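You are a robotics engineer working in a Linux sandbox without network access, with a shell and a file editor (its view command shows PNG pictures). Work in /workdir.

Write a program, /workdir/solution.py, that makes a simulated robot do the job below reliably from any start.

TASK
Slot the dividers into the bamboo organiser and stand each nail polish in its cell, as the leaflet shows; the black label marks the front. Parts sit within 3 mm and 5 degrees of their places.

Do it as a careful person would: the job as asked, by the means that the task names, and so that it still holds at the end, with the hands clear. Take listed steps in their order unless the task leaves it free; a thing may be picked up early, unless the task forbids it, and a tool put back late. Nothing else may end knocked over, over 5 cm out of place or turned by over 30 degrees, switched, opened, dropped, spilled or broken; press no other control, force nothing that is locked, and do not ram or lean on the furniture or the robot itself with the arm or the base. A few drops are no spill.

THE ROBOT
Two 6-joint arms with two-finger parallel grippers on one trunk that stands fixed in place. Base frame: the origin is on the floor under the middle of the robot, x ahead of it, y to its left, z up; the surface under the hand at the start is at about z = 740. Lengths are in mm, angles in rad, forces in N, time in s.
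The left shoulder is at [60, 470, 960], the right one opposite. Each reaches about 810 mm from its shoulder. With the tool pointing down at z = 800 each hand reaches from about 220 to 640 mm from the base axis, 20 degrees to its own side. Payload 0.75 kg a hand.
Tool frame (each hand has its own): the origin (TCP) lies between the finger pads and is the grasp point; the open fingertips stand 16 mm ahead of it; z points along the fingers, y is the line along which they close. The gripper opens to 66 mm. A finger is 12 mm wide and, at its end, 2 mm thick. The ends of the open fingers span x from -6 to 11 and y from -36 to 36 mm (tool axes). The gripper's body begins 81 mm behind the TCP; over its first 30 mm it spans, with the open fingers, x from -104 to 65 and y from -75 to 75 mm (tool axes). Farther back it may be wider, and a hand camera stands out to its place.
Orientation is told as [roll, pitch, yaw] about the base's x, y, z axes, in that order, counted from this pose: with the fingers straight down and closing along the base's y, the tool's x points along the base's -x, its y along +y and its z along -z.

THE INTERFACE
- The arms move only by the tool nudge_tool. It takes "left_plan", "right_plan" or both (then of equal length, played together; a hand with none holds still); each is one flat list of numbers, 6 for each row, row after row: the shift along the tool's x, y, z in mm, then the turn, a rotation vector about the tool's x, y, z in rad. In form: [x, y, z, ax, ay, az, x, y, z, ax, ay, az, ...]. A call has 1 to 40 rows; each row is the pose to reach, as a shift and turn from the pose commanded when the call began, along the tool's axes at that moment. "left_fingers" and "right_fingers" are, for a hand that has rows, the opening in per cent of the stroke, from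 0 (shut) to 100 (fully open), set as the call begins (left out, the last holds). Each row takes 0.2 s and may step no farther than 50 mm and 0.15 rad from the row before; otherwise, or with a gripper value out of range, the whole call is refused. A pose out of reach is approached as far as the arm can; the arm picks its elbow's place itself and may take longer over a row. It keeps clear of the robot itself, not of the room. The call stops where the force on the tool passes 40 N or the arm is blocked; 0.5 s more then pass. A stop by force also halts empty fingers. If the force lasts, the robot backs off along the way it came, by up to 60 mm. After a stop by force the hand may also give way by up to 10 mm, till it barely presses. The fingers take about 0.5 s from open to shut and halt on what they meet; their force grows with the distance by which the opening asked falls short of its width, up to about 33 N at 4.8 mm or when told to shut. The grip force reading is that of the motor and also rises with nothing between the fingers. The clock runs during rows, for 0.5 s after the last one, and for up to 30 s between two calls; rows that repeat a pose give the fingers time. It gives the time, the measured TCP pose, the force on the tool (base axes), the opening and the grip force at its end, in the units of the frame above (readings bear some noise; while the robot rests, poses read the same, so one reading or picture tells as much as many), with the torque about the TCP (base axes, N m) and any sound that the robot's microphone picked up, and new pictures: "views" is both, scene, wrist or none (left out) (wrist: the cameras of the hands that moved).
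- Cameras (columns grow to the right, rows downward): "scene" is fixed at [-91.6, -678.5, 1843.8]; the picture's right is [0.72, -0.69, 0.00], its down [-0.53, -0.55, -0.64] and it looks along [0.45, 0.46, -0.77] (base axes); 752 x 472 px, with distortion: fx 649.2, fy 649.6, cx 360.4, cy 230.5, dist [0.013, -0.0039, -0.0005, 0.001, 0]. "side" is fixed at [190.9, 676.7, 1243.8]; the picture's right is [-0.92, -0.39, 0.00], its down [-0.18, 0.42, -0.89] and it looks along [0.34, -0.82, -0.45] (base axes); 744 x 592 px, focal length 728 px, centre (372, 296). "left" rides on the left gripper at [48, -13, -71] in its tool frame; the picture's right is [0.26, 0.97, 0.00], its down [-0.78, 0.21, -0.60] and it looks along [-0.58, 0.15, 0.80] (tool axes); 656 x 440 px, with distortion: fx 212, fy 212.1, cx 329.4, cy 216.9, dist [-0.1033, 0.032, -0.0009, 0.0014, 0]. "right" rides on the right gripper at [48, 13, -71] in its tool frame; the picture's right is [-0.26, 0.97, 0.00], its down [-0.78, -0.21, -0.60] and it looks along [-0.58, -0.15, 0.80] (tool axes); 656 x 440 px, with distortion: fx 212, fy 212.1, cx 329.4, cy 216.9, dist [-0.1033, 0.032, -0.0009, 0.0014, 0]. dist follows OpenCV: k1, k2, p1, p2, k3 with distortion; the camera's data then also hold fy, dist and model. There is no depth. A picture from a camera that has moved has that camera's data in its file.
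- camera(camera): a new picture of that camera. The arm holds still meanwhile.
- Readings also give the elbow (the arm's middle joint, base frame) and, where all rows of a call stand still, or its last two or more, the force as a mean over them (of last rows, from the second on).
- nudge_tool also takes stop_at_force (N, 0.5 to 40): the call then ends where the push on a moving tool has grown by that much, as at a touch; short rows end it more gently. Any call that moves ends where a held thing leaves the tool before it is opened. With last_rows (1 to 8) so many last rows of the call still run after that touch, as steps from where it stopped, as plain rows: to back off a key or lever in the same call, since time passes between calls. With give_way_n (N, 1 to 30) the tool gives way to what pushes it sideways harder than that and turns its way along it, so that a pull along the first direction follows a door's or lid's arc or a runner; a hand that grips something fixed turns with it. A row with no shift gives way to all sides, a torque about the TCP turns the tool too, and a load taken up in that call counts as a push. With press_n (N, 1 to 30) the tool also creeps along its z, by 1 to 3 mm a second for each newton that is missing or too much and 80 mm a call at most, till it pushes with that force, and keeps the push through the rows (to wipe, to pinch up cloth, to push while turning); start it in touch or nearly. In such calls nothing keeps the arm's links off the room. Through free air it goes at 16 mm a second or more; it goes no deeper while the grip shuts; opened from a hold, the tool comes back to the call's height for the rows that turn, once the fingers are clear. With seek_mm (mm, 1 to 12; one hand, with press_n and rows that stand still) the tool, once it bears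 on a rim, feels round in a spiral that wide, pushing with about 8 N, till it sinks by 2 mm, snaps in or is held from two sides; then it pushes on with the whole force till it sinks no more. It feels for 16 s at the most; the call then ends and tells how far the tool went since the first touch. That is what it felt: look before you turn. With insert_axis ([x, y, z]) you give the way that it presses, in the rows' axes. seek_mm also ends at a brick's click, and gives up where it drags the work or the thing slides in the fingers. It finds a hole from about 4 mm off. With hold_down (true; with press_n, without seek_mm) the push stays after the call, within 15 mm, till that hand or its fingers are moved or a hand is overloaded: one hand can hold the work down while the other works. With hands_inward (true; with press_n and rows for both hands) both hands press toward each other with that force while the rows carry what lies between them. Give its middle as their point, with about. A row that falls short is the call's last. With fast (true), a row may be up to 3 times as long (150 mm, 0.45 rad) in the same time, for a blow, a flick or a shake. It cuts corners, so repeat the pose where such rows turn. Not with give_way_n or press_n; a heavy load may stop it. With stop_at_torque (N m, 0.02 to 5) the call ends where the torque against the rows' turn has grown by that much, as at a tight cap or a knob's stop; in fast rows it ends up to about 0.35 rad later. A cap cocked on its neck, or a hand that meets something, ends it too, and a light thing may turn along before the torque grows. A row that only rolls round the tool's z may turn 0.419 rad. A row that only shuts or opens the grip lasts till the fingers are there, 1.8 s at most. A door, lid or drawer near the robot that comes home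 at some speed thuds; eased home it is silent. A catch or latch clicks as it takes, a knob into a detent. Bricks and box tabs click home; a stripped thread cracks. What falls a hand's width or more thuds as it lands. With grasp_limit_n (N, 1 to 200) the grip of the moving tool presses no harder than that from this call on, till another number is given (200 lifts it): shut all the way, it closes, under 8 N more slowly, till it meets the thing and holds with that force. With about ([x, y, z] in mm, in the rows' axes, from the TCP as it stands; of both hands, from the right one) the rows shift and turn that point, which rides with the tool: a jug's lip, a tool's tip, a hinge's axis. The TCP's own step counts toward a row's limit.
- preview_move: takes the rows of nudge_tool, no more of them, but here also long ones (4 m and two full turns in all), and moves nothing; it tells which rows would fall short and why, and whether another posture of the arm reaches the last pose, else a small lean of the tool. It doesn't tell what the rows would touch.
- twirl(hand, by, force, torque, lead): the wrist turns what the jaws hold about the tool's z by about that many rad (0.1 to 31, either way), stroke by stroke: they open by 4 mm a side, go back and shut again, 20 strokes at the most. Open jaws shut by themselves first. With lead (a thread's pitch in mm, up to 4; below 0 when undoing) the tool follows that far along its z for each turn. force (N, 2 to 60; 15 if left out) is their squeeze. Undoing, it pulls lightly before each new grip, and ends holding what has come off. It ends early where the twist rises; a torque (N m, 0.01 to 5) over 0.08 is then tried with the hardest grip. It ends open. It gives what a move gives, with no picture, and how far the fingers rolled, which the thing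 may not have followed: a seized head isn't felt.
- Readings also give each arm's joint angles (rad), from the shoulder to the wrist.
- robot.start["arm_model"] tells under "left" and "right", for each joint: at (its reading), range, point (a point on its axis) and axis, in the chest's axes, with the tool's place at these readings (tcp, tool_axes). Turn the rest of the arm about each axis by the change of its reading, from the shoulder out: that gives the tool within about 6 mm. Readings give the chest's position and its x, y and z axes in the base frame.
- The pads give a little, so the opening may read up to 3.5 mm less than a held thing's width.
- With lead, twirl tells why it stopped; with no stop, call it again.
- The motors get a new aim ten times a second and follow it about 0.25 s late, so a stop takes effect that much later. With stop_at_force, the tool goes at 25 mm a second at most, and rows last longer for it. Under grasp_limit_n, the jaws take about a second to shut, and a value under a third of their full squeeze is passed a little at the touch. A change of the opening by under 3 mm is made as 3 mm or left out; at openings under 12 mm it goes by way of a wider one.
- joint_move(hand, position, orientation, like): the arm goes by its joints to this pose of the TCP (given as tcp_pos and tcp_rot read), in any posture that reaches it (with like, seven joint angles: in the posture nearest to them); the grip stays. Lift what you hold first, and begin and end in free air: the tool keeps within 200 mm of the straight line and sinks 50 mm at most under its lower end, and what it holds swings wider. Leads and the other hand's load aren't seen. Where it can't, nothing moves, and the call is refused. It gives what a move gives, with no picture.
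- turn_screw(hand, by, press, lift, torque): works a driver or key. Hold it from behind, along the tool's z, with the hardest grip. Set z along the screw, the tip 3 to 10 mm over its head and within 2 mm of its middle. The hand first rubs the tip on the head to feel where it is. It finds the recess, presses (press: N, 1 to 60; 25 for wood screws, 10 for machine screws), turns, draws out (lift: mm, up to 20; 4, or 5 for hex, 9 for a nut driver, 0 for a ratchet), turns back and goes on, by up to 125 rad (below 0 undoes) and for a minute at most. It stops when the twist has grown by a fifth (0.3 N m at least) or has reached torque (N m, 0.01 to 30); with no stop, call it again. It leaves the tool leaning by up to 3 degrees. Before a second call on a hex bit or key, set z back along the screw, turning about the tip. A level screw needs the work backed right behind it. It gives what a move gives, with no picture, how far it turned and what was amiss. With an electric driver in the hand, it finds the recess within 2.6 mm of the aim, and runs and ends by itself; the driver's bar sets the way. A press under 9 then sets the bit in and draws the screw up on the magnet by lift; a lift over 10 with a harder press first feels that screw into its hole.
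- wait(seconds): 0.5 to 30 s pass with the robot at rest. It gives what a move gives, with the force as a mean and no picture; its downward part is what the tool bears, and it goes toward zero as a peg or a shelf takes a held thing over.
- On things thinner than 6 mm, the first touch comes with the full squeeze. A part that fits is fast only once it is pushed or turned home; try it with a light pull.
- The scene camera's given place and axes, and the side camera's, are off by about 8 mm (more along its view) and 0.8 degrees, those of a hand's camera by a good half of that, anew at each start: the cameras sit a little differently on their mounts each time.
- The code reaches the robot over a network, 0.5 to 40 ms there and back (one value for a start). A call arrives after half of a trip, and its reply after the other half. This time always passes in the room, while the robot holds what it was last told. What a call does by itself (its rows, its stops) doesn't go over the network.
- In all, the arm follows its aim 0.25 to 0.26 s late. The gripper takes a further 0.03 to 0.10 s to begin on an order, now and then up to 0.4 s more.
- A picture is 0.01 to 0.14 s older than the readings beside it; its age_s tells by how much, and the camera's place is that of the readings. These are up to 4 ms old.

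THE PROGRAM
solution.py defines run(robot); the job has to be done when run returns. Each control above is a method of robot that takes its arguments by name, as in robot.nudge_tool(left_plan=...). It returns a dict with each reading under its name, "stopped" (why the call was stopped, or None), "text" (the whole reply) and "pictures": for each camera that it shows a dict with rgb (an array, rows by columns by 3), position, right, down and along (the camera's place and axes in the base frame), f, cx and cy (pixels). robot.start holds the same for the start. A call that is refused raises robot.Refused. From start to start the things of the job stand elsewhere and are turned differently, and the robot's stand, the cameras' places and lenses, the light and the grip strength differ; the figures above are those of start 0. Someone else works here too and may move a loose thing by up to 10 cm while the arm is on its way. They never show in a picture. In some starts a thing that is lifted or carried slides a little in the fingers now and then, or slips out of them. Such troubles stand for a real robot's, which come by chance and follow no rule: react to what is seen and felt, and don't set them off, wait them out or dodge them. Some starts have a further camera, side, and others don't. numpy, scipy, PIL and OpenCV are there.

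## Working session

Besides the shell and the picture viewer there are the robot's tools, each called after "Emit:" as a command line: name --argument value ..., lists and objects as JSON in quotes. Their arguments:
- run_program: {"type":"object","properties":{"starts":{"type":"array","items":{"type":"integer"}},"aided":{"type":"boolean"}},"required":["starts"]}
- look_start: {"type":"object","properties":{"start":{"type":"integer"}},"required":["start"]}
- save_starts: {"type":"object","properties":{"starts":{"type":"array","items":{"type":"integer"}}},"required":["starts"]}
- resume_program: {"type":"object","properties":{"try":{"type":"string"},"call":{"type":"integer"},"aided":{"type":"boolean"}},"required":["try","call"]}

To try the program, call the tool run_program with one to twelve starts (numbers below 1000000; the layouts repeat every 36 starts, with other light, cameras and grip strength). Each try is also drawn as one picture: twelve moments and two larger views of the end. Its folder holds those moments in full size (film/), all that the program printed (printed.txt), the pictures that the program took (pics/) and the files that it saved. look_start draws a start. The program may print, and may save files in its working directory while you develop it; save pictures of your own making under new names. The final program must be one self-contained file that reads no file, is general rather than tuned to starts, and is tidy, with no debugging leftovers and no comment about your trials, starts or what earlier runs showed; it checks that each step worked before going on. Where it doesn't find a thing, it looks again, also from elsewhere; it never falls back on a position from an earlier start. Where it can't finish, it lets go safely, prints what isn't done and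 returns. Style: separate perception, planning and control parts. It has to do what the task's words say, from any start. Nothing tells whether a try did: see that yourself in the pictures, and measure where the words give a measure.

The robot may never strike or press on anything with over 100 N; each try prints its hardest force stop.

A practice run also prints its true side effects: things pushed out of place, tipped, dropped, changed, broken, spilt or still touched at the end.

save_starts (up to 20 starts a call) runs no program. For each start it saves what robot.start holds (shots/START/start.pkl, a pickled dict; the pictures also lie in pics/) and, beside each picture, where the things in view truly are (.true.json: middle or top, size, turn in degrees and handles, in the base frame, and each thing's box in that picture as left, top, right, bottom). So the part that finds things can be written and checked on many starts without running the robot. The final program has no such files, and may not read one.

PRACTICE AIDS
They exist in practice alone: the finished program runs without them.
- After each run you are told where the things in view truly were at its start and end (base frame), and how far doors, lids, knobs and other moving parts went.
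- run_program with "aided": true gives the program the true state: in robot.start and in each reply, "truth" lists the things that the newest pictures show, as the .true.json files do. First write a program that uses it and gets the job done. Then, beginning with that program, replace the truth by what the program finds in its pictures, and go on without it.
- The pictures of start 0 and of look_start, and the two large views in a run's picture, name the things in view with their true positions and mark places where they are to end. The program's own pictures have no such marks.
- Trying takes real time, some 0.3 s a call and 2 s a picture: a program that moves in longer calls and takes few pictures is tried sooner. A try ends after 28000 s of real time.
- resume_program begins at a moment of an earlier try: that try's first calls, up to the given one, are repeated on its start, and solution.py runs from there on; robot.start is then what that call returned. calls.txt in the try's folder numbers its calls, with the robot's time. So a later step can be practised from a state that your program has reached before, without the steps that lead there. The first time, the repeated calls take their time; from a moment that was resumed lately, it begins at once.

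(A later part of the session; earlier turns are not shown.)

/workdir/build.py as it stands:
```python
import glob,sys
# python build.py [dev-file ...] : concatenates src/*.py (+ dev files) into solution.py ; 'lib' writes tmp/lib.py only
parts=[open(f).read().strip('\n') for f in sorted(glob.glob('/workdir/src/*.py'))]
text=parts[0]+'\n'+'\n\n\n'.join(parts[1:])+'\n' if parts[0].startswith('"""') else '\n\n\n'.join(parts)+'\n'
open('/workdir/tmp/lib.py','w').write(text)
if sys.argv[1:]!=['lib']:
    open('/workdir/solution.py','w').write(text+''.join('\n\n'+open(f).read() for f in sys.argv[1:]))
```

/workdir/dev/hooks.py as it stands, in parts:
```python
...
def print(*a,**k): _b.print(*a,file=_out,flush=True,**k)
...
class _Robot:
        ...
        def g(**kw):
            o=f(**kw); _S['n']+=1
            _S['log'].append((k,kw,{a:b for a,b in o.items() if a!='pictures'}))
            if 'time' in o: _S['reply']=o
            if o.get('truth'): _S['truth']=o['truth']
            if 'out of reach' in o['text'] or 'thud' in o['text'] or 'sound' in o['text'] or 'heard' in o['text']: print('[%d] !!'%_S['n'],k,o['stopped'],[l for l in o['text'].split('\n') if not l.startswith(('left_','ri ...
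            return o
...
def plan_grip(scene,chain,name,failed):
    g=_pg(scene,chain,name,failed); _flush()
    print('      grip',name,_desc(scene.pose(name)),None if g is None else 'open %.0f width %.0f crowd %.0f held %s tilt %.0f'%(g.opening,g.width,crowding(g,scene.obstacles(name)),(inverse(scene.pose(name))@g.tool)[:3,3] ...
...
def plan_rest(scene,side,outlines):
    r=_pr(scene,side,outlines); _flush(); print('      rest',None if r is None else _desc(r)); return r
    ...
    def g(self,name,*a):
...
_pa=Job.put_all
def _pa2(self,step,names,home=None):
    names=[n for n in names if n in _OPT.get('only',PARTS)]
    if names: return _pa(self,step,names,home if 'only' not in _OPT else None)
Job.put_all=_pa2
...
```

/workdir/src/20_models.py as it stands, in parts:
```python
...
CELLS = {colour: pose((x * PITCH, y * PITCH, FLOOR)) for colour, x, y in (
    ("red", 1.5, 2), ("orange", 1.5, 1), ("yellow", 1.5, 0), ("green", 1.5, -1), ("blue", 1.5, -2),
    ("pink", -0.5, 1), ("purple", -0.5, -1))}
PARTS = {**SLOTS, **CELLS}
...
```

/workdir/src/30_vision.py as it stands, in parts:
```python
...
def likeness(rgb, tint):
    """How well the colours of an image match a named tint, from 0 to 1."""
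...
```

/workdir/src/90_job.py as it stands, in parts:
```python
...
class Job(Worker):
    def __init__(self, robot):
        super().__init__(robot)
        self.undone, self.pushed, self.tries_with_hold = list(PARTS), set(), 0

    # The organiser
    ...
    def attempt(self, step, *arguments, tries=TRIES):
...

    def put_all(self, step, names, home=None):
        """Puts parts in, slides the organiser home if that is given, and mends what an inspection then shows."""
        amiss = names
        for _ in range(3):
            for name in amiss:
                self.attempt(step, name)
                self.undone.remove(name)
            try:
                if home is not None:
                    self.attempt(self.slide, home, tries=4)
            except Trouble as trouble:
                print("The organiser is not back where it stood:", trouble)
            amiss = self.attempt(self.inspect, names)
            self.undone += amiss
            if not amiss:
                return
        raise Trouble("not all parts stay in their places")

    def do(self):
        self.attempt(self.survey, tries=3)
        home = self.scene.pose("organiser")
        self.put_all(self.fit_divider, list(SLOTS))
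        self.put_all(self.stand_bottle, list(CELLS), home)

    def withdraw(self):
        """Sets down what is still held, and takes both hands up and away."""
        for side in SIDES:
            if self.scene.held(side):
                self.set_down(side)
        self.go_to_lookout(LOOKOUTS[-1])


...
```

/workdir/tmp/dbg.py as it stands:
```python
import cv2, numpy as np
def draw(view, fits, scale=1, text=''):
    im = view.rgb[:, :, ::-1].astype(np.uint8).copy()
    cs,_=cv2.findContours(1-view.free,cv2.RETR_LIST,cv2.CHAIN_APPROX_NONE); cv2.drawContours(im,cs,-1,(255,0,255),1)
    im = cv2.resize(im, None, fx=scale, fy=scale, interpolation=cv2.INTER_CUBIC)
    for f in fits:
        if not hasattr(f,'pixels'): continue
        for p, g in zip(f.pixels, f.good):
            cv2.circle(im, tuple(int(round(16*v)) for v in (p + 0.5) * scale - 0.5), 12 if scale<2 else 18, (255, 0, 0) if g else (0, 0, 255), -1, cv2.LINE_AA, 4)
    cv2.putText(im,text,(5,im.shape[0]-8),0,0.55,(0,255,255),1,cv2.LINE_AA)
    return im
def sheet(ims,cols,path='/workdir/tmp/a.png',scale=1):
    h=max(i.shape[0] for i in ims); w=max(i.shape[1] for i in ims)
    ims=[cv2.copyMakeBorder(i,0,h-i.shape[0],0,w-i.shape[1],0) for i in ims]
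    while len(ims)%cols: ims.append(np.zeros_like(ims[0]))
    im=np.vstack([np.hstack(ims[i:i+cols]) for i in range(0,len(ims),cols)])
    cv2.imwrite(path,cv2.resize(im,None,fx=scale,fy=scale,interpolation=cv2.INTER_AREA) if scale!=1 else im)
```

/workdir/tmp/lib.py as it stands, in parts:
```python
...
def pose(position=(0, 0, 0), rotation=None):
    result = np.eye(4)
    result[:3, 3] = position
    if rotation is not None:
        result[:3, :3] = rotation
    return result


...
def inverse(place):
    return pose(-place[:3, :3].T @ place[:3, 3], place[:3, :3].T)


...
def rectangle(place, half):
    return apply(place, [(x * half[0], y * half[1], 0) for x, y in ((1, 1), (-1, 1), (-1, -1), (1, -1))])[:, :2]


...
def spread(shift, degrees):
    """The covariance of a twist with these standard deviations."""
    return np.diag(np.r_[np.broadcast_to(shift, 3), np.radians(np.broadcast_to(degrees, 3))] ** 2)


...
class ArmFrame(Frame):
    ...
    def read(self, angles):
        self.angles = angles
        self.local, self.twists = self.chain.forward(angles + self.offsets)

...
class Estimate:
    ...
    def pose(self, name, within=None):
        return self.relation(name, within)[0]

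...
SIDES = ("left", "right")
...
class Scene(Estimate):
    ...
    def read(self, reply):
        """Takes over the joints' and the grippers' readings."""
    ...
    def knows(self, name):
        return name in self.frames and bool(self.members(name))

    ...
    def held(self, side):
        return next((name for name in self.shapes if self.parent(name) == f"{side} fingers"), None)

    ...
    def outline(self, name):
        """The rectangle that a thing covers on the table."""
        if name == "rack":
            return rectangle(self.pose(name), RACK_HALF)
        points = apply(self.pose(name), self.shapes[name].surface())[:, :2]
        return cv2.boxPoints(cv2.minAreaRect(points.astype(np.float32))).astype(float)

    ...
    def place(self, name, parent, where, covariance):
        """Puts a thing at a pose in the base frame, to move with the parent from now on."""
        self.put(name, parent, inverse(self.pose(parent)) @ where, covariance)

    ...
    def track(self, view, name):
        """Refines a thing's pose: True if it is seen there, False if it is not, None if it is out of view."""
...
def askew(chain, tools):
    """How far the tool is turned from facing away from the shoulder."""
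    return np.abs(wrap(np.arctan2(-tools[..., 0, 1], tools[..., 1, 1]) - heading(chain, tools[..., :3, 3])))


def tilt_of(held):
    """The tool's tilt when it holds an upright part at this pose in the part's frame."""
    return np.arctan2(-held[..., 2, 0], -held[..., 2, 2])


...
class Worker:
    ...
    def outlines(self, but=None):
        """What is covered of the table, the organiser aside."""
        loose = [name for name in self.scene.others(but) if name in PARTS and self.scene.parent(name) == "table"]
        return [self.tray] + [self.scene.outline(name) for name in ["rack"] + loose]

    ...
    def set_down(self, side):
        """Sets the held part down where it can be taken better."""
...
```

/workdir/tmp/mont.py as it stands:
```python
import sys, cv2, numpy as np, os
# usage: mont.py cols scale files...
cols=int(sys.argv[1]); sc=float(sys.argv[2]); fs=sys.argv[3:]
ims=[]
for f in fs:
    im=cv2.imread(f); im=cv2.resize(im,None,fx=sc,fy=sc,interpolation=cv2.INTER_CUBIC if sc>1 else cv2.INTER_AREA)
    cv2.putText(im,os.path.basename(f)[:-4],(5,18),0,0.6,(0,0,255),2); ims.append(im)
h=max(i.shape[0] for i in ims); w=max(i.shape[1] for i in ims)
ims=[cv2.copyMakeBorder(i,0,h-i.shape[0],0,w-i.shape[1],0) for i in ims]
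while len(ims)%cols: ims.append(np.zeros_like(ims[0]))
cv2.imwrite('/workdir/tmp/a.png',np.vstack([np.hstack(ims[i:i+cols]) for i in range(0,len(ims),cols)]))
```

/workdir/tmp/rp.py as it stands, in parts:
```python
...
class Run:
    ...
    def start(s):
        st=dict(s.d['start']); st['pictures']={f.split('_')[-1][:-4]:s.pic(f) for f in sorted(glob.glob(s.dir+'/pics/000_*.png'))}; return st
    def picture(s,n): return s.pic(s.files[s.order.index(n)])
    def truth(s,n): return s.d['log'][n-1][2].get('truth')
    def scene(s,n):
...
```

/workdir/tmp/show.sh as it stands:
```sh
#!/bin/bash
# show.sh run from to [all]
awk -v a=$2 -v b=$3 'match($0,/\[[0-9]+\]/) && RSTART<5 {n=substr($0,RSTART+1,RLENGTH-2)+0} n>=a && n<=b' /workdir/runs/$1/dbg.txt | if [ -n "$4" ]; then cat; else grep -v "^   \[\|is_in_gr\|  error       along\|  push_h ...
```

```bash
cd /workdir && python - <<'E'
def sub(f,a,b):
    s=open(f).read(); assert s.count(a)==1,(f,a,s.count(a)); open(f,'w').write(s.replace(a,b))
f='src/90_job.py'
sub(f,'''        self.undone, self.pushed, self.tries_with_hold = list(PARTS), set(), 0
''','''        self.home, self.undone, self.pushed, self.tries_with_hold = None, list(PARTS), set(), 0
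''')
sub(f,'''    def put_all(self, step, names, home=None):
        """Puts parts in, slides the organiser home if that is given, and mends what an inspection then shows."""
''','''    def slide_home(self):
        try:
            self.attempt(self.slide, self.home, tries=4)
        except Trouble as trouble:
            print("The organiser is not back where it stood:", trouble)

    def put_all(self, step, names, last=False):
        """Puts parts in, after the last ones slides the organiser home, and mends what an inspection then shows."""
''')
sub(f,'''            try:
                if home is not None:
                    self.attempt(self.slide, home, tries=4)
            except Trouble as trouble:
                print("The organiser is not back where it stood:", trouble)
            amiss =''','''            if last:
                self.slide_home()
            amiss =''')
sub(f,'''        home = self.scene.pose("organiser")
''','''        self.home = self.scene.pose("organiser")
''')
sub(f,'list(CELLS), home)','list(CELLS), last=True)')
sub(f,'''        """Sets down what is still held, and takes both hands up and away."""
        for side in SIDES:
            if self.scene.held(side):
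                self.set_down(side)
''','''        """Sets down what is still held, puts an unfinished organiser back if its way is known, and takes both hands away."""
        for side in SIDES:
            if self.scene.held(side):
                self.set_down(side)
        if self.undone and self.home is not None and not self.scene.lost:
            self.slide_home()
''')
sub('dev/hooks.py','''def _pa2(self,step,names,home=None):''','''def _pa2(self,step,names,last=False):''')
sub('dev/hooks.py','''home if 'only' not in _OPT else None''','''last and 'only' not in _OPT''')
E
cat dev/opts.json; cd tmp; cat > t35.py <<'E'
from rp import *
import time
R=Run('028_start62'); n=max(k for k in R.order if k<=276); sc,v=R.scene(n)
class FR: start=R.start()
job=Job(FR); job.scene=sc; F=np.array([sc.pose(c)[:2,3] for c in CELLS]); job.tray=rectangle(pose((*(F.max(0)+F.min(0))/2,0)),np.ptp(F,axis=0)/2+41)
name='divider 3'; t=time.time(); r=plan_rest(sc,'left',job.outlines(name)+[sc.outline('organiser')]); print(r.round(2),time.time()-t)
sc.place(name,'table',r,spread(1,1)); g=plan_grip(sc,sc.chains['left'],name,[]); h=inverse(r)@g.tool; print(h[:3,3],np.degrees(tilt_of(h)),np.degrees(askew(sc.chains['left'],g.tool)))
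E
cd ..; python build.py lib; cd tmp; python t35.py
```

```text
[{"seek":12,"drop":{"divider 1":[["rack",0,-92,95,0,10,15]],"divider 5":[["organiser",-25,-10,105,-10,10,10]],"orange":[["organiser",10,-30,135,40,20,15]],"pink":[["organiser",-40,-70,130,40,20,0]]}},
 {"seek":12,"drop":{"divider 4":[["rack",0,3,80,0,10,0]],"divider 3":[["base",380,200,880,-20,10,0]],"yellow":[["base",500,-250,860,10,20,10]],"green":[["organiser",20,-60,160,40,20,0]]}}]
[[ -0.25   0.97   0.   280.03]
 [ -0.97  -0.25  -0.   113.17]
 [  0.    -0.     1.   780.  ]
 [  0.     0.     0.     1.  ]] 0.6397819519042969
[-18.    -0.03 -10.  ] 30.000014387018368 47.66801036403093
```

```bash
cd /workdir && cat > dev/opts.json <<'E'
[{"seek":14,"drop":{"divider 5":[["organiser",-25,-10,105,-10,10,10]],"orange":[["organiser",10,-30,135,40,20,15]],"pink":[["organiser",-40,-70,130,40,20,0]]}},
 {"seek":14,"drop":{"divider 3":[["base",380,200,880,-20,10,0]],"yellow":[["base",500,-370,880,10,20,10]],"green":[["organiser",20,-60,160,90,20,0]]}}]
E
echo -n 0 > dev/counter; python build.py dev/hooks.py
```

```text
(no output)
```

Emit:
run_program --starts '[49,98]' --aided true

```text
start 49: the program ran to its end; ended at 134 s after 93 calls; force stops 0; side effects: none; picture: runs/029_start49/film.png
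truly, at the start (base frame, mm): long divider middle [603.0, 319.0, 765.0], turned 1.0 degrees; long divider middle [603.0, 253.0, 765.0], turned 1.0 degrees; long divider middle [604.0, 187.0, 765.0], turned 1.0 degrees; short divider middle [602.0, 352.0, 765.0], turned 1.0 degrees; short divider middle [603.0, 286.0, 765.0], turned 1.0 degrees; short divider middle [604.0, 220.0, 765.0], turned 1.0 degrees; short divider middle [604.0, 154.0, 765.0], turned 1.0 degrees; nail polish bottle middle [642.0, -337.0, 784.0], turned -90.0 degrees; nail polish bottle middle [578.0, -263.0, 784.0], turned -90.0 degrees; nail polish bottle middle [514.0, -337.0, 784.0], turned -90.0 degrees; nail polish bottle middle [706.0, -263.0, 784.0], turned -90.0 degrees; nail polish bottle middle [514.0, -263.0, 784.0], turned -90.0 degrees; nail polish bottle middle [578.0, -337.0, 784.0], turned -90.0 degrees; nail polish bottle middle [642.0, -263.0, 784.0], turned -90.0 degrees
truly, at the end (base frame, mm): long divider middle [603.0, 319.0, 765.0], turned 1.0 degrees; long divider middle [603.0, 253.0, 765.0], turned 1.0 degrees; long divider middle [604.0, 187.0, 765.0], turned 1.0 degrees; short divider middle [602.0, 352.0, 765.0], turned 1.0 degrees; short divider middle [603.0, 286.0, 765.0], turned 1.0 degrees; short divider middle [604.0, 220.0, 765.0], turned 1.0 degrees; short divider middle [604.0, 154.0, 765.0], turned 1.0 degrees; nail polish bottle middle [642.0, -337.0, 784.0], turned -90.0 degrees; nail polish bottle middle [578.0, -263.0, 784.0], turned -90.0 degrees; nail polish bottle middle [514.0, -337.0, 784.0], turned -90.0 degrees; nail polish bottle middle [706.0, -263.0, 784.0], turned -90.0 degrees; nail polish bottle middle [514.0, -263.0, 784.0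], turned -90.0 degrees; nail polish bottle middle [578.0, -337.0, 784.0], turned -90.0 degrees; nail polish bottle middle [642.0, -263.0, 784.0], turned -90.0 degrees; white tray middle [610.0, -300.0, 745.0], turned -90.0 degrees; divider tray middle [603.0, 253.0, 749.0], turned -89.0 degrees
[32] TROUBLE not found: the pink bottle
[62] TROUBLE not found: the pink bottle
[92] TROUBLE not found: the pink bottle
Stopped: not found: the pink bottle. Not in place: long divider 2, long divider 4, long divider 6, short divid
calls 93 looks 60 real 155 cpu 38

start 98: the program ran to its end; ended at 891 s after 499 calls; force stops 0; side effects: none; picture: runs/029_start98/film.png
truly, at the start (base frame, mm): long divider middle [548.0, 223.0, 765.0], turned 2.0 degrees; long divider middle [550.0, 157.0, 765.0], turned 2.0 degrees; long divider middle [553.0, 91.0, 765.0], turned 2.0 degrees; short divider middle [546.0, 256.0, 765.0], turned 2.0 degrees; short divider middle [549.0, 190.0, 765.0], turned 2.0 degrees; short divider middle [551.0, 124.0, 765.0], turned 2.0 degrees; short divider middle [554.0, 58.0, 765.0], turned 2.0 degrees; nail polish bottle middle [592.0, -437.0, 784.0], turned -90.0 degrees; nail polish bottle middle [528.0, -363.0, 784.0], turned -90.0 degrees; nail polish bottle middle [464.0, -437.0, 784.0], turned -90.0 degrees; nail polish bottle middle [656.0, -363.0, 784.0], turned -90.0 degrees; nail polish bottle middle [464.0, -363.0, 784.0], turned -90.0 degrees; nail polish bottle middle [528.0, -437.0, 784.0], turned -90.0 degrees; nail polish bottle middle [592.0, -363.0, 784.0], turned -90.0 degrees; bamboo organiser middle [540.0, -140.0, 763.0], turned -90.0 degrees; white tray middle [560.0, -400.0, 745.0], turned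 -90.0 degrees
truly, at the end (base frame, mm): long divider middle [341.0, -94.0, 766.0], turned -153.0 degrees; long divider middle [365.0, -139.0, 766.0], turned -153.0 degrees; long divider middle [388.0, -185.0, 766.0], turned -153.0 degrees; short divider middle [546.0, 256.0, 765.0], turned 2.0 degrees; short divider middle [549.0, 190.0, 765.0], turned 2.0 degrees; short divider middle [277.0, 113.0, 742.0], turned -104.0 degrees; short divider middle [433.0, -104.0, 766.0], turned -62.0 degrees; nail polish bottle middle [592.0, -437.0, 784.0], turned -90.0 degrees; nail polish bottle middle [528.0, -363.0, 784.0], turned -90.0 degrees; nail polish bottle middle [464.0, -437.0, 784.0], turned -90.0 degrees; nail polish bottle middle [656.0, -363.0, 784.0], turned -90.0 degrees; nail polish bottle middle [464.0, -363.0, 784.0], turned -90.0 degrees; nail polish bottle middle [528.0, -437.0, 784.0], turned -90.0 degrees; nail polish bottle middle [592.0, -363.0, 784.0], turned -90.0 degrees; white tray middle [560.0, -400.0, 745.0], turned -90.0 degrees; bamboo organiser middle [365.0, -139.0, 763.0], turned -153.0 degrees
t be brought to its place as it is held
[369] TROUBLE short divider 3 cannot be brought to its place as it is held
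[385] TROUBLE short divider 3 cannot be brought to its place as it is held
[401] TROUBLE short divider 3 cannot be brought to its place as it is held
[417] TROUBLE short divider 3 cannot be brought to its place as it is held
[433] TROUBLE short divider 3 cannot be brought to its place as it is held
[449] TROUBLE short divider 3 cannot be brought to its place as it is held
[465] TROUBLE short divider 3 cannot be brought to its place as it is held
[481] TROUBLE short divider 3 cannot be brought to its place as it is held
[497] TROUBLE short divider 3 cannot be brought to its place as it is held
Stopped: short divider 3 cannot be brought to its place as it is held. Not in place: short divider 3, short di
[498] TROUBLE the right hand cannot reach [ 261. -224.  849.]
[498] TROUBLE the right hand cannot reach [ 261. -224.  849.]
[498] TROUBLE the right hand cannot reach [ 261. -224.  849.]
[498] TROUBLE the right hand cannot reach [ 261. -224.  849.]
The organiser is not back where it stood: the right hand cannot reach [ 261. -224.  849.]
calls 499 looks 168 real 853 cpu 68
```

```bash
cd /workdir; tmp/show.sh 029_start49 0 32 all | grep -v left | cut -c1-220; tmp/show.sh 029_start98 0 345 | grep -v "enter_\|hover  " | cut -c1-190
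```

```text
OPT {'seek': 14, 'drop': {'divider 5': [['organiser', -25, -10, 105, -10, 10, 10]], 'orange': [['organiser', 10, -30, 135, 40, 20, 15]], 'pink': [['organiser', -40, -70, 
[2] t=2 survey
[2] t=2 search
   [5] right: orgr 0.98/436 s2.0 rack 0.84/131 s0.8 redd 0.64/42 s0.8 redd 0.62/42 s0.4 redd 0.76/42 s0.8 orae 0.34/50 s0.6 orae 0.55/47 s0.4 orae 0.29/46 s0.3 gre 
   [8] right: orgr 0.93/322 s1.0 rack 0.81/32 s0.1 redd 0.56/48 s0.4 orae 0.64/53 s1.0 orae 0.64/53 s0.5 orae 0.64/53 s0.8 yelw 0.41/62 s1.3 yelw 0.42/62 s1.4 yelw 
   [11] right: orgr 0.97/346 s1.5 rack 0.86/626 s1.3 redd 0.72/18 s0.3 orae 0.64/33 s0.3 yelw 0.24/54 s0.6 yelw 0.74/50 s1.6 yelw 0.76/50 s0.9 yelw 0.76/50 s0.4 yel 
   [14] right: orgr 0.97/173 s0.6 rack 0.87/212 s0.9 redd 0.94/33 s0.3 orae 0.68/34 s0.1 yelw 0.75/16 s0.4 gren 0.69/26 s0.4 blue 0.81/37 s0.2 pink 0.39/33 s0.2 pin 
   [17] right: orgr 0.93/298 s0.9 rack 0.00/0 s-1.0 redd 0.00/0 s-1.0 orae 0.76/41 s0.4 yelw 0.70/47 s1.0 gren 0.00/0 s-1.0 blue 0.74/54 s0.3 pure 0.00/0 s-1.0 
   [20] right: orgr 0.94/454 s1.0 rack 0.88/313 s0.4 redd 0.76/42 s0.4 orae 0.68/47 s0.1 yelw 0.31/54 s0.8 gren 0.63/35 s0.3 blue 0.63/52 s0.3 pink 0.33/48 s0.3 pin 
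   [23] right: orgr 0.94/324 s0.4 rack 0.88/33 s0.2 redd 0.70/50 s0.4 orae 0.69/55 s0.3 yelw 0.61/64 s1.2 gren 0.54/46 s0.9 blue 0.82/61 s0.4 pink 0.23/53 s0.1 pink 
   [26] right: orgr 0.97/352 s1.3 rack 0.86/644 s1.3 redd 0.75/20 s0.2 orae 0.73/33 s0.2 yelw 0.71/51 s0.3 gren 0.77/22 s0.1 blue 0.80/51 s0.4 pink 0.13/39 s0.9 pin 
   [29] right: orgr 0.94/177 s0.5 rack 0.86/221 s0.5 redd 0.85/33 s0.2 orae 0.68/34 s0.2 yelw 0.59/17 s0.2 gren 0.67/24 s0.2 blue 0.79/39 s0.3 pink 0.43/30 s1.2 pin 
   [32] right: orgr 0.90/299 s1.1 rack 0.00/0 s-1.0 redd 0.00/0 s-1.0 orae 0.78/41 s0.3 yelw 0.67/46 s0.2 gren 0.00/0 s-1.0 blue 0.80/54 s0.2 pure 0.00/0 s-1.0 
[32] TROUBLE not found: the pink bottle
[32] t=46 survey
[32] t=46 search
OPT {'seek': 14, 'drop': {'divider 3': [['base', 380, 200, 880, -20, 10, 0]], 'yellow': [['base', 500, -370, 880, 10, 20, 10]], 'green': [['organiser', 20, -60, 160, 90, 
[2] t=2 survey
[2] t=2 search
[14] t=20 slide
[42] t=63 take divider 2
      grip divider 2 [554.  89. 786.] z-axis [-0.  0.  1.] x-axis [1.   0.03 0.  ] open 19 width 5 crowd 10 held [  7.  -0. -15.] tilt 20
[50] t=78 hover divider 2
[68] t=107 push_home divider 2
      error divider 2 0.1 [ 0.  -0.2 -0.2]
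[74] t=117 take divider 4
      grip divider 4 [551. 155. 787.] z-axis [-0.  0.  1.] x-axis [1.   0.03 0.  ] open 19 width 5 crowd 5 held [  5.  -0. -15.] tilt 15
[82] t=132 hover divider 4
[96] t=159 push_home divider 4
      error divider 4 0.8 [0.2 0.2 0.1]
[102] t=169 take divider 6
      grip divider 6 [549. 221. 787.] z-axis [-0.  0.  1.] x-axis [1.   0.03 0.  ] open 19 width 5 crowd 5 held [  5.  -0. -15.] tilt 15
[110] t=184 hover divider 6
[124] TROUBLE long divider 6 does not find its second groove
[125] t=215 hover divider 6
[139] TROUBLE long divider 6 does not find its second groove
[140] t=240 hover divider 6
[154] TROUBLE long divider 6 does not find its second groove
[155] t=265 hover divider 6
[169] TROUBLE long divider 6 does not find its second groove
[170] t=291 set_down left
      rest [315. 290. 780.] z-axis [ 0.01 -0.    1.  ] x-axis [-0.25 -0.97  0.  ]
[177] TROUBLE long divider 6 cannot be brought to its place as it is held
[177] t=306 take divider 6
      grip divider 6 [315. 290. 780.] z-axis [ 0.01 -0.    1.  ] x-axis [-0.25 -0.97  0.  ] open 19 width 5 crowd 0 held [  5.  -0. -15.] tilt 15
[185] t=320 hover divider 6
[203] TROUBLE long divider 6 does not find its second groove
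[204] t=352 hover divider 6
[218] TROUBLE long divider 6 does not find its second groove
[219] t=377 hover divider 6
[233] t=400 push_home divider 6
      error divider 6 0.4 [ 0.4 -0.2  0.3]
[239] t=410 slide
[267] t=456 take divider 1
      grip divider 1 [555.  56. 789.] z-axis [-0.  0.  1.] x-axis [1.   0.03 0.  ] open 19 width 5 crowd 0 held [-17.  -0. -10.] tilt 34
[276] t=477 hover divider 1
[290] t=503 push_home divider 1
      error divider 1 1.2 [-0.3 -0.3  0.8]
[296] t=512 take divider 3
      grip divider 3 [553. 122. 788.] z-axis [-0.  0.  1.] x-axis [1.   0.03 0.  ] open 19 width 5 crowd 0 held [-18.  -0. -10.] tilt 30
[304] t=526 hover divider 3
[306] INJECTED DROP
[309] TROUBLE short divider 3 slipped out of the fingers
[310] t=542 seek divider 3
      suspect [361. 164. 754.] z-axis [-0.32 -0.94  0.1 ] x-axis [-0.95  0.31 -0.09]
[322] t=560 take divider 3
      grip divider 3 [362. 163. 753.] z-axis [-0.33 -0.94 -0.01] x-axis [-0.94  0.33 -0.08] open 56 width 40 crowd 0 held [-29. -12. -20.] tilt -94
[330] t=576 hover divider 3
[330] t=576 set_down left
      rest [261. 120. 743.] z-axis [-0.97  0.24  0.  ] x-axis [ 0.24  0.97 -0.  ]
[337] TROUBLE short divider 3 cannot be brought to its place as it is held
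[338] t=593 take divider 3
      grip divider 3 [261. 120. 743.] z-axis [-0.97  0.24  0.  ] x-axis [ 0.24  0.97 -0.  ] open 56 width 40 crowd 0 held [-29. -12. -20.] tilt -80
```

```bash
cd /workdir && ls runs/029_start49/pics | head -30; python tmp/mont.py 2 0.8 runs/029_start49/d004.jpg runs/029_start49/d007.jpg runs/029_start49/d010.jpg runs/029_start49/d013.jpg
```

```text
000_left.json
000_left.png
000_right.json
000_right.png
000_scene.json
000_scene.png
000_side.json
000_side.png
005_left.json
005_left.png
006_right.json
006_right.png
009_left.json
009_left.png
010_right.json
010_right.png
012_left.json
012_left.png
013_right.json
013_right.png
016_left.json
016_left.png
017_right.json
017_right.png
019_left.json
019_left.png
020_right.json
020_right.png
023_left.json
023_left.png
```

View /workdir/tmp/a.png

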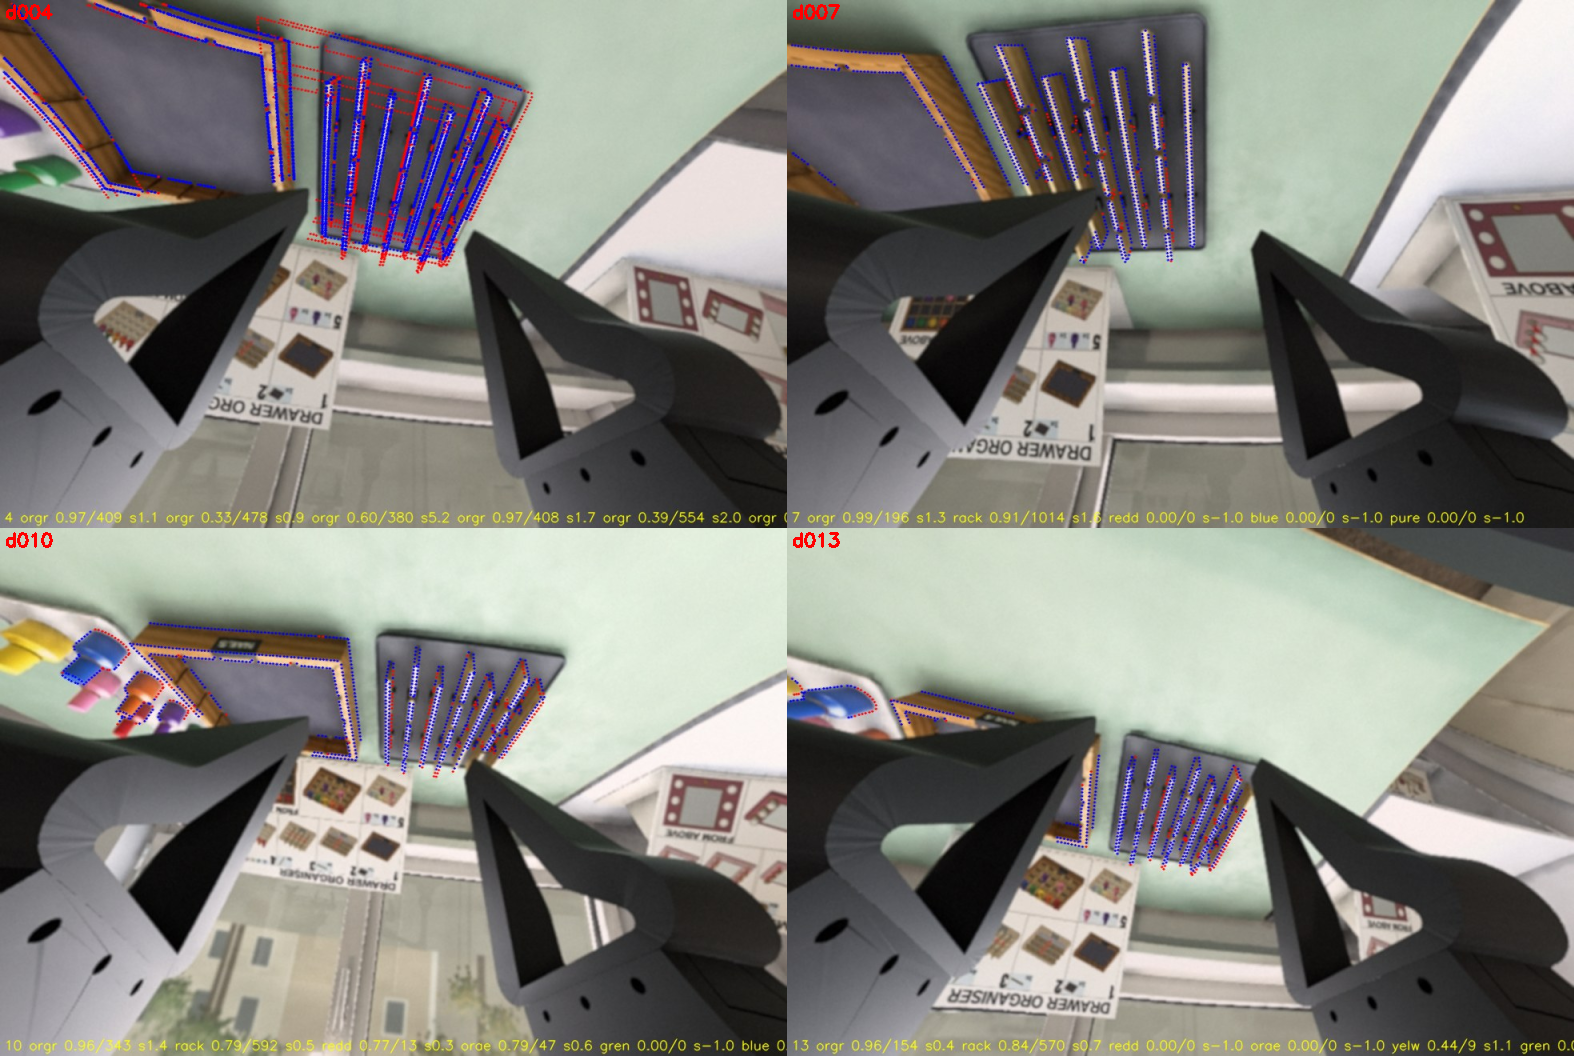

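```bash
cd /workdir && python tmp/mont.py 2 0.8 runs/029_start49/d005.jpg runs/029_start49/d008.jpg runs/029_start49/d011.jpg runs/029_start49/d014.jpg; sed -n 75,150p src/30_vision.py; grep -n "class BottleShape" -A42 src/20_models.py
```

```text
        self.pixels = view.project(points)
        normal = tangent[:, ::-1] * (1, -1)
        inward = view.project(apply(place, rows[:, :3] - 0.2 * rows[:, 9:12])) - self.pixels
        normal *= np.where((normal * inward).sum(1) < 0, -1, 1)[:, None]
        slope = np.stack([((view.project(points + 0.01 * a) - self.pixels) * normal).sum(1) * 100 for a in (X, Y, Z)], 1)
        self.jacobian = np.hstack([slope, np.cross(points, slope)])
        steps = int(reach / self.STEP) + 1
        self.offsets = np.arange(-steps, steps + 1) * self.STEP
        line = self.pixels[:, None] + normal[:, None] * (np.arange(-steps - 2, steps + 3) * self.STEP)[None, :, None]
        colour = sum(view.sample(line + tangent[:, None] * along) for along in (-1.2, 0, 1.2)) / 3
        if isinstance(shape, BottleShape):
            contrast = self._paint_contrast(colour, shape.colour)
        else:
            contrast = self._wood_contrast(colour, rows[:, 12:], (unit(eye - rows[:, :3]) * rows[:, 9:12]).sum(1) > 0.05)
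        usable = view.is_free(line[:, 2:-2])
        self.response = np.where(usable, contrast ** 2 / (contrast ** 2 + 0.15 ** 2), 0.3)
        change = colour[:, 3:-1] - colour[:, 1:-3] + 0.5 * (colour[:, 4:] - colour[:, :-4])
        self.sharpness = np.linalg.norm(change, axis=2) * (contrast > 0.05) * usable

    @staticmethod
    def _visible(view, shape, place, others, spacing):
        eye = inverse(place)[:3, 3]
        rows = shape.edges(eye)
        points = apply(place, rows[:, :3])
        pixels = view.project(points)
        keep = (points[:, 2] > 8) & view.is_free(pixels)
        rows, pixels = rows[keep], pixels[keep]
        tangent = view.project(apply(place, rows[:, :3] + 0.2 * rows[:, 3:6])) - pixels
        keep = np.diff(np.cumsum(np.linalg.norm(tangent, axis=1) * 5 / spacing).astype(int), prepend=-1) > 0
        rows, tangent = rows[keep], unit(tangent[keep])
        lifted = rows[:, :3] + 0.3 * rows[:, 6:9] + 0.3 * rows[:, 9:12] * (rows[:, 12:] != BORDER)
        keep = ~shape.hides(eye, lifted)
        for other, other_place in others:
            relative = inverse(other_place) @ place
            keep[keep] = ~other.hides(apply(relative, eye), apply(relative, lifted[keep]))
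        return rows[keep], tangent[keep]

    @staticmethod
    def _wood_contrast(colour, kind, wood_beyond):
        """Top faces are lighter than what adjoins them, wood is warmer than all else, fingers are darker."""
        light = np.log(colour[..., :2].mean(2) + 20)
        warmth = np.log((colour[..., 0] + 20) / (colour[..., 2] + 20))
        lighter, warmer = light[:, 4:] - light[:, :-4], warmth[:, 4:] - warmth[:, :-4]
        lighter = (np.maximum(lighter * ((kind == TOP) * 1.0 - (kind == DARK)), 0)
                   + np.abs(lighter) * (0.5 * (kind == OUTLINE) + (kind == CUT)))
        warmer = np.maximum(warmer, 0) * np.where((kind == TOP) & wood_beyond[:, None] | (kind == DARK), 0, 1.3)
        return np.hypot(lighter, warmer)

    @staticmethod
    def _paint_contrast(colour, tint):
        """Any change of colour counts, the more so where it leads inward to the bottle's own hue."""
        logs = np.log(colour + 20)
        step = logs[:, 4:] - logs[:, :-4]
        hue = np.cos(np.radians(TINTS[tint][0] - np.array([0, 120, 240]))) * np.sqrt(2 / 3)
        return 0.7 * np.linalg.norm(step - 0.5 * step.mean(2, keepdims=True), axis=2) + 1.6 * np.maximum(step @ hue, 0)

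    def peaks(self):
        """The offset of the best edge on each line, and its strength."""
        s = self.sharpness
        is_peak = (s[:, 1:-1] >= s[:, :-2]) & (s[:, 1:-1] > s[:, 2:]) & (s[:, :-2] > 0) & (s[:, 2:] > 0)
        nearness = np.exp(-0.5 * (self.offsets[1:-1] / self.offsets[-1] * 1.5) ** 2)
        merit = is_peak * self.response[:, 1:-1] * s[:, 1:-1] ** 0.5 * nearness
        row, best = np.arange(self.count), merit.argmax(1) + 1
        before, at, after = s[row, best - 1], s[row, best], s[row, best + 1]
        found = merit[row, best - 1] > 0
        fine = np.where(found, 0.5 * (before - after) / np.minimum(before - 2 * at + after, -1e-6), 0)
        return self.offsets[best] + fine * self.STEP, self.response[row, best] * found


class Fit:
    """A shape's pose in a picture. Its edges ask for a twist from there with matrix @ twist = target."""

    def __init__(self, view, shape, guess, covariance, others):
        self.view, self.shape, self.others = view, shape, others
        self.pose, self.share, self.count, self.in_view = guess, 0.0, 0, 0
        scale = np.r_[1, 1, 1, 150, 150, 150]
84:class BottleShape(Shape):
85-    """A solid of revolution, whose outline depends on where it is seen from."""
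86-
87-    def __init__(self, colour):
88-        super().__init__()
89-        self.colour = colour
90-
91-    @staticmethod
92-    def radius(height):
93-        return np.interp(height, *BOTTLE_PROFILE[1:-1].T[::-1], 0, 0)
94-
95-    def edges(self, eye):
96-        outline, rings = Shape(), []
97-        bearing, distance = np.arctan2(eye[1], eye[0]), np.hypot(eye[0], eye[1])
98-        normals = unit(np.diff(BOTTLE_PROFILE, axis=0)[:, ::-1] * (1, -1))
99-        for start, end, (out, up) in zip(BOTTLE_PROFILE[1:-2], BOTTLE_PROFILE[2:-1], normals[1:-1]):
100-            cosine = (start[0] * out + (start[1] - eye[2]) * up) / (out * distance + 1e-9)
101-            for side in (-1, 1) if abs(cosine) < 0.95 else ():
102-                radial = turn(Z, bearing + side * np.arccos(cosine)) @ X
103-                outline.edge(radial * start[0] + Z * start[1], radial * end[0] + Z * end[1], 0 * Z, radial * out + Z * up, PAINT)
104-        for (radius, height), below, above in zip(BOTTLE_PROFILE[1:-1], normals, normals[1:]):
105-            angles = np.arange(0, 2 * np.pi, 1 / radius)
106-            radial = np.c_[np.cos(angles), np.sin(angles), 0 * angles]
107-            points, faces = radial * radius + Z * height, [radial * out + Z * up for out, up in (below, above)]
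108-            seen = [((eye - points) * face).sum(1) > 0 for face in faces]
109-            keep = (seen[0] != seen[1]) | seen[1] & (height > BOTTLE_HEIGHT - 1) & (unit(eye - Z * height)[2] > 0.3)
110-            outward = np.where((seen[0] & seen[1])[:, None], radial, unit(faces[0] + faces[1]))
111-            rings.append(np.c_[points, np.cross(Z, radial), 0 * points, outward, 0 * angles + PAINT][keep])
112-        return np.vstack([outline.rows] + rings)
113-
114-    def surface(self):
115-        heights = np.r_[1, 17, 34, 48:BOTTLE_HEIGHT:9.8]
116-        return np.array([turn(Z, angle) @ (self.radius(z), 0, z) for z in heights for angle in np.arange(0, 6.2, np.pi / 5)])
117-
118-    def filling(self, spacing):
119-        points = lattice((-BODY_RADIUS, -BODY_RADIUS, 0), (BODY_RADIUS, BODY_RADIUS, BOTTLE_HEIGHT), spacing)
120-        return points[np.hypot(points[:, 0], points[:, 1]) < self.radius(points[:, 2])]
121-
122-    def hides(self, eye, points):
123-        way = unit(eye - points)
124-        nearest = np.clip(((Z * BOTTLE_HEIGHT / 2 - points) * way).sum(1), 40, np.linalg.norm(eye - points, axis=1))
125-        samples = points[:, None] + way[:, None] * (nearest[:, None] + np.arange(-39, 42, 2.0))[..., None]
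126-        return (np.hypot(samples[..., 0], samples[..., 1]) < self.radius(samples[..., 2])).any(1)
```

View /workdir/tmp/a.png

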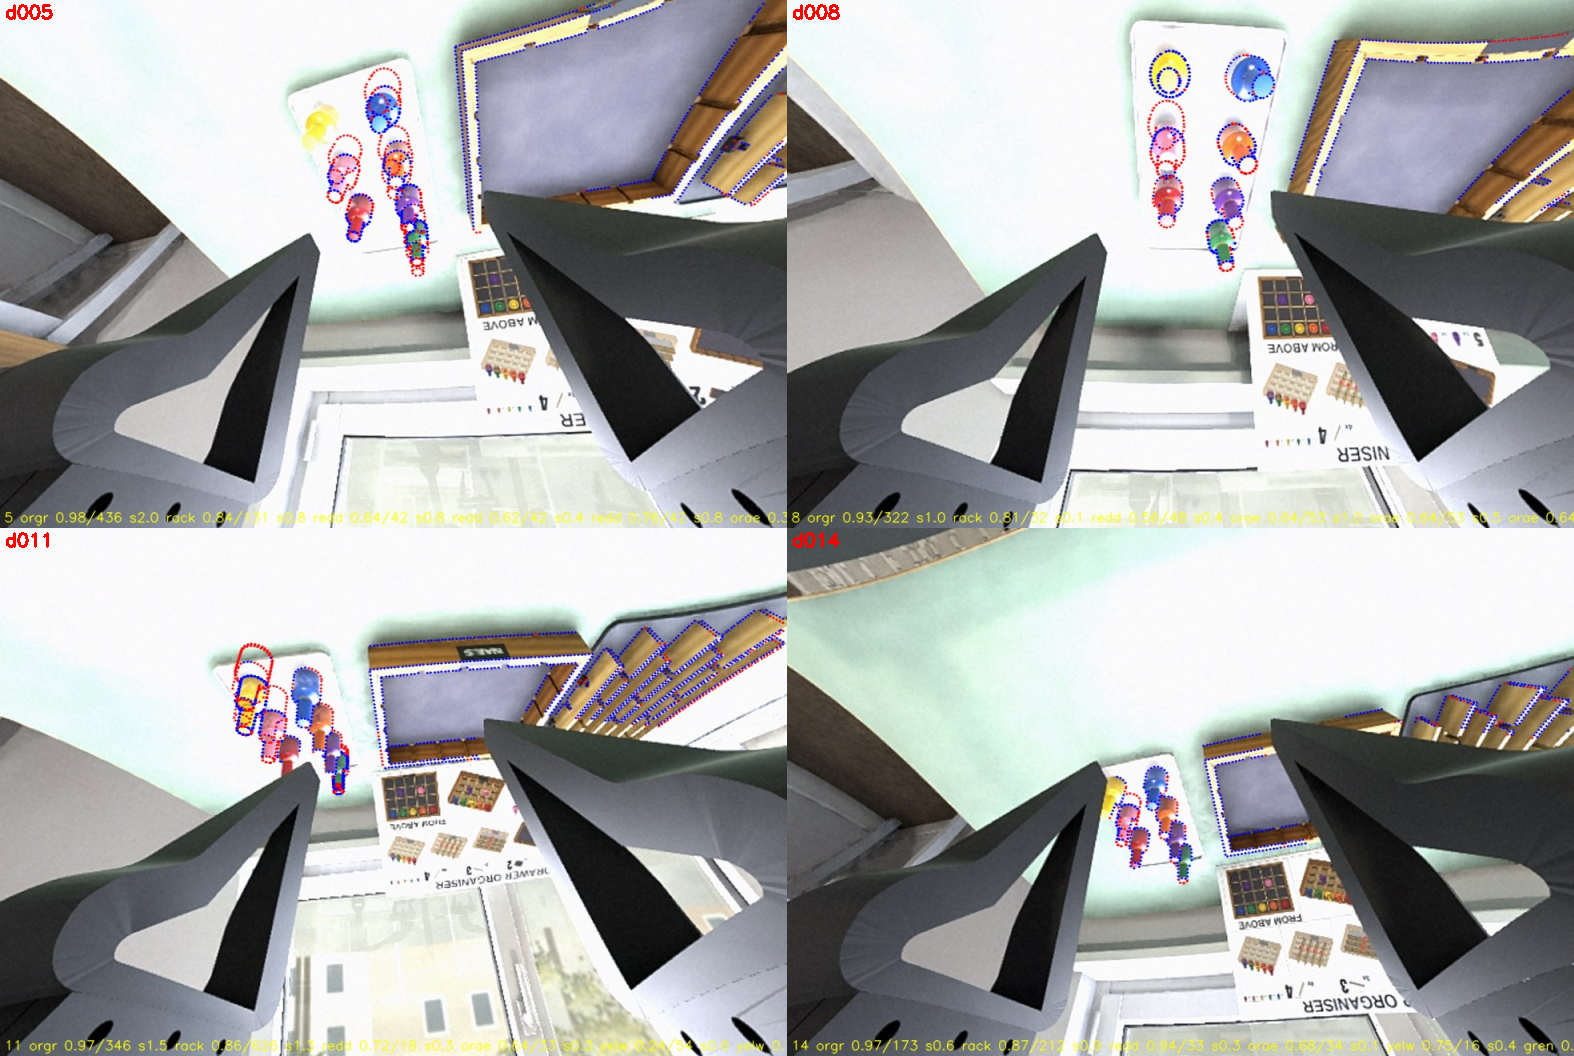

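```bash
cd /workdir/tmp && ls ../shots | tr '\n' ' '; ls ../runs | tr '\n' ' '; cat > t36.py <<'E'
from rp import *
R=Run('029_start49')
ims=[]
for n in (5,8,11,20):
    sc,v=R.scene(n); sc.track(v,'organiser') if sc.knows('organiser') else None
    T=[t for t in R.truth(n) if 'bottle' in t['name']]
    raw=R.picture(n)['rgb']
    box={5:(230,30,380,240),8:(270,20,430,240),11:(170,80,320,240),20:(230,30,380,240)}[n]
    a=raw[box[1]:box[1]+210,box[0]:box[0]+160]
    l=(likeness(v.rgb,'pink')*255).astype(np.uint8)[box[1]:box[1]+210,box[0]:box[0]+160]
    hsv=cv2.cvtColor(v.rgb/255,cv2.COLOR_RGB2HSV)[box[1]:box[1]+210,box[0]:box[0]+160]
    m=(hsv[...,0]>295)&(hsv[...,0]<350)&(hsv[...,1]>0.1)
    print(n,np.percentile(hsv[m],[10,30,50,70,90],axis=0).T.round(2).tolist(),m.sum(),sc.casts)
    ims.append(cv2.resize(np.vstack([a[:,:,::-1],cv2.cvtColor(l,cv2.COLOR_GRAY2BGR)]),None,fx=2.4,fy=2.4,interpolation=cv2.INTER_CUBIC))
cv2.imwrite('a.png',np.hstack(ims))
E
python t36.py
```

```text
0 1 10 11 12 13 14 15 16 17 18 19 2 20 21 22 23 24 25 26 27 28 29 3 30 31 32 33 34 35 4 5 6 7 8 9 003_start3 004_start0 004_start11 004_start30 004_start4 005_start4 006_start4 007_start4 008_start4 009_start4 010_start4 011_start4 012_start4 013_start4 014_start4 015_start4 016_start1 016_start4 017_start1 018_start1 018_start3 019_start3 020_start2 021_start0 021_start2 021_start26 021_start5 021_start6 022_start36 022_start45 022_start53 022_start62 023_start43 023_start47 023_start49 023_start51 023_start66 024_start47 024_start51 025_start51 026_start51 027_start51 028_start43 028_start62 029_start49 029_start98 5 [[306.27, 328.91, 337.03, 342.68, 346.53], [0.14, 0.2, 0.26, 0.31, 0.37], [0.78, 0.94, 0.97, 0.99, 0.99]] 536 {'left': array([0.98, 1.01, 1.  ]), 'right': array([1.01, 1.01, 0.97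])}
8 [[300.0, 319.9, 333.09, 340.7, 346.59], [0.13, 0.18, 0.25, 0.31, 0.37], [0.8, 0.95, 0.98, 0.99, 0.99]] 607 {'left': array([0.98, 1.01, 1.  ]), 'right': array([1.01, 1.01, 0.97])}
11 [[310.3, 330.36, 338.9, 343.7, 348.18], [0.15, 0.25, 0.32, 0.36, 0.41], [0.51, 0.8, 0.91, 0.97, 0.99]] 474 {'left': array([0.98, 1.01, 1.  ]), 'right': array([1.01, 1.01, 0.97])}
20 [[300.0, 327.81, 337.61, 343.15, 347.13], [0.13, 0.2, 0.26, 0.31, 0.36], [0.8, 0.93, 0.98, 0.99, 0.99]] 542 {'left': array([0.98, 1.01, 1.  ]), 'right': array([1.01, 1.01, 0.97])}
```

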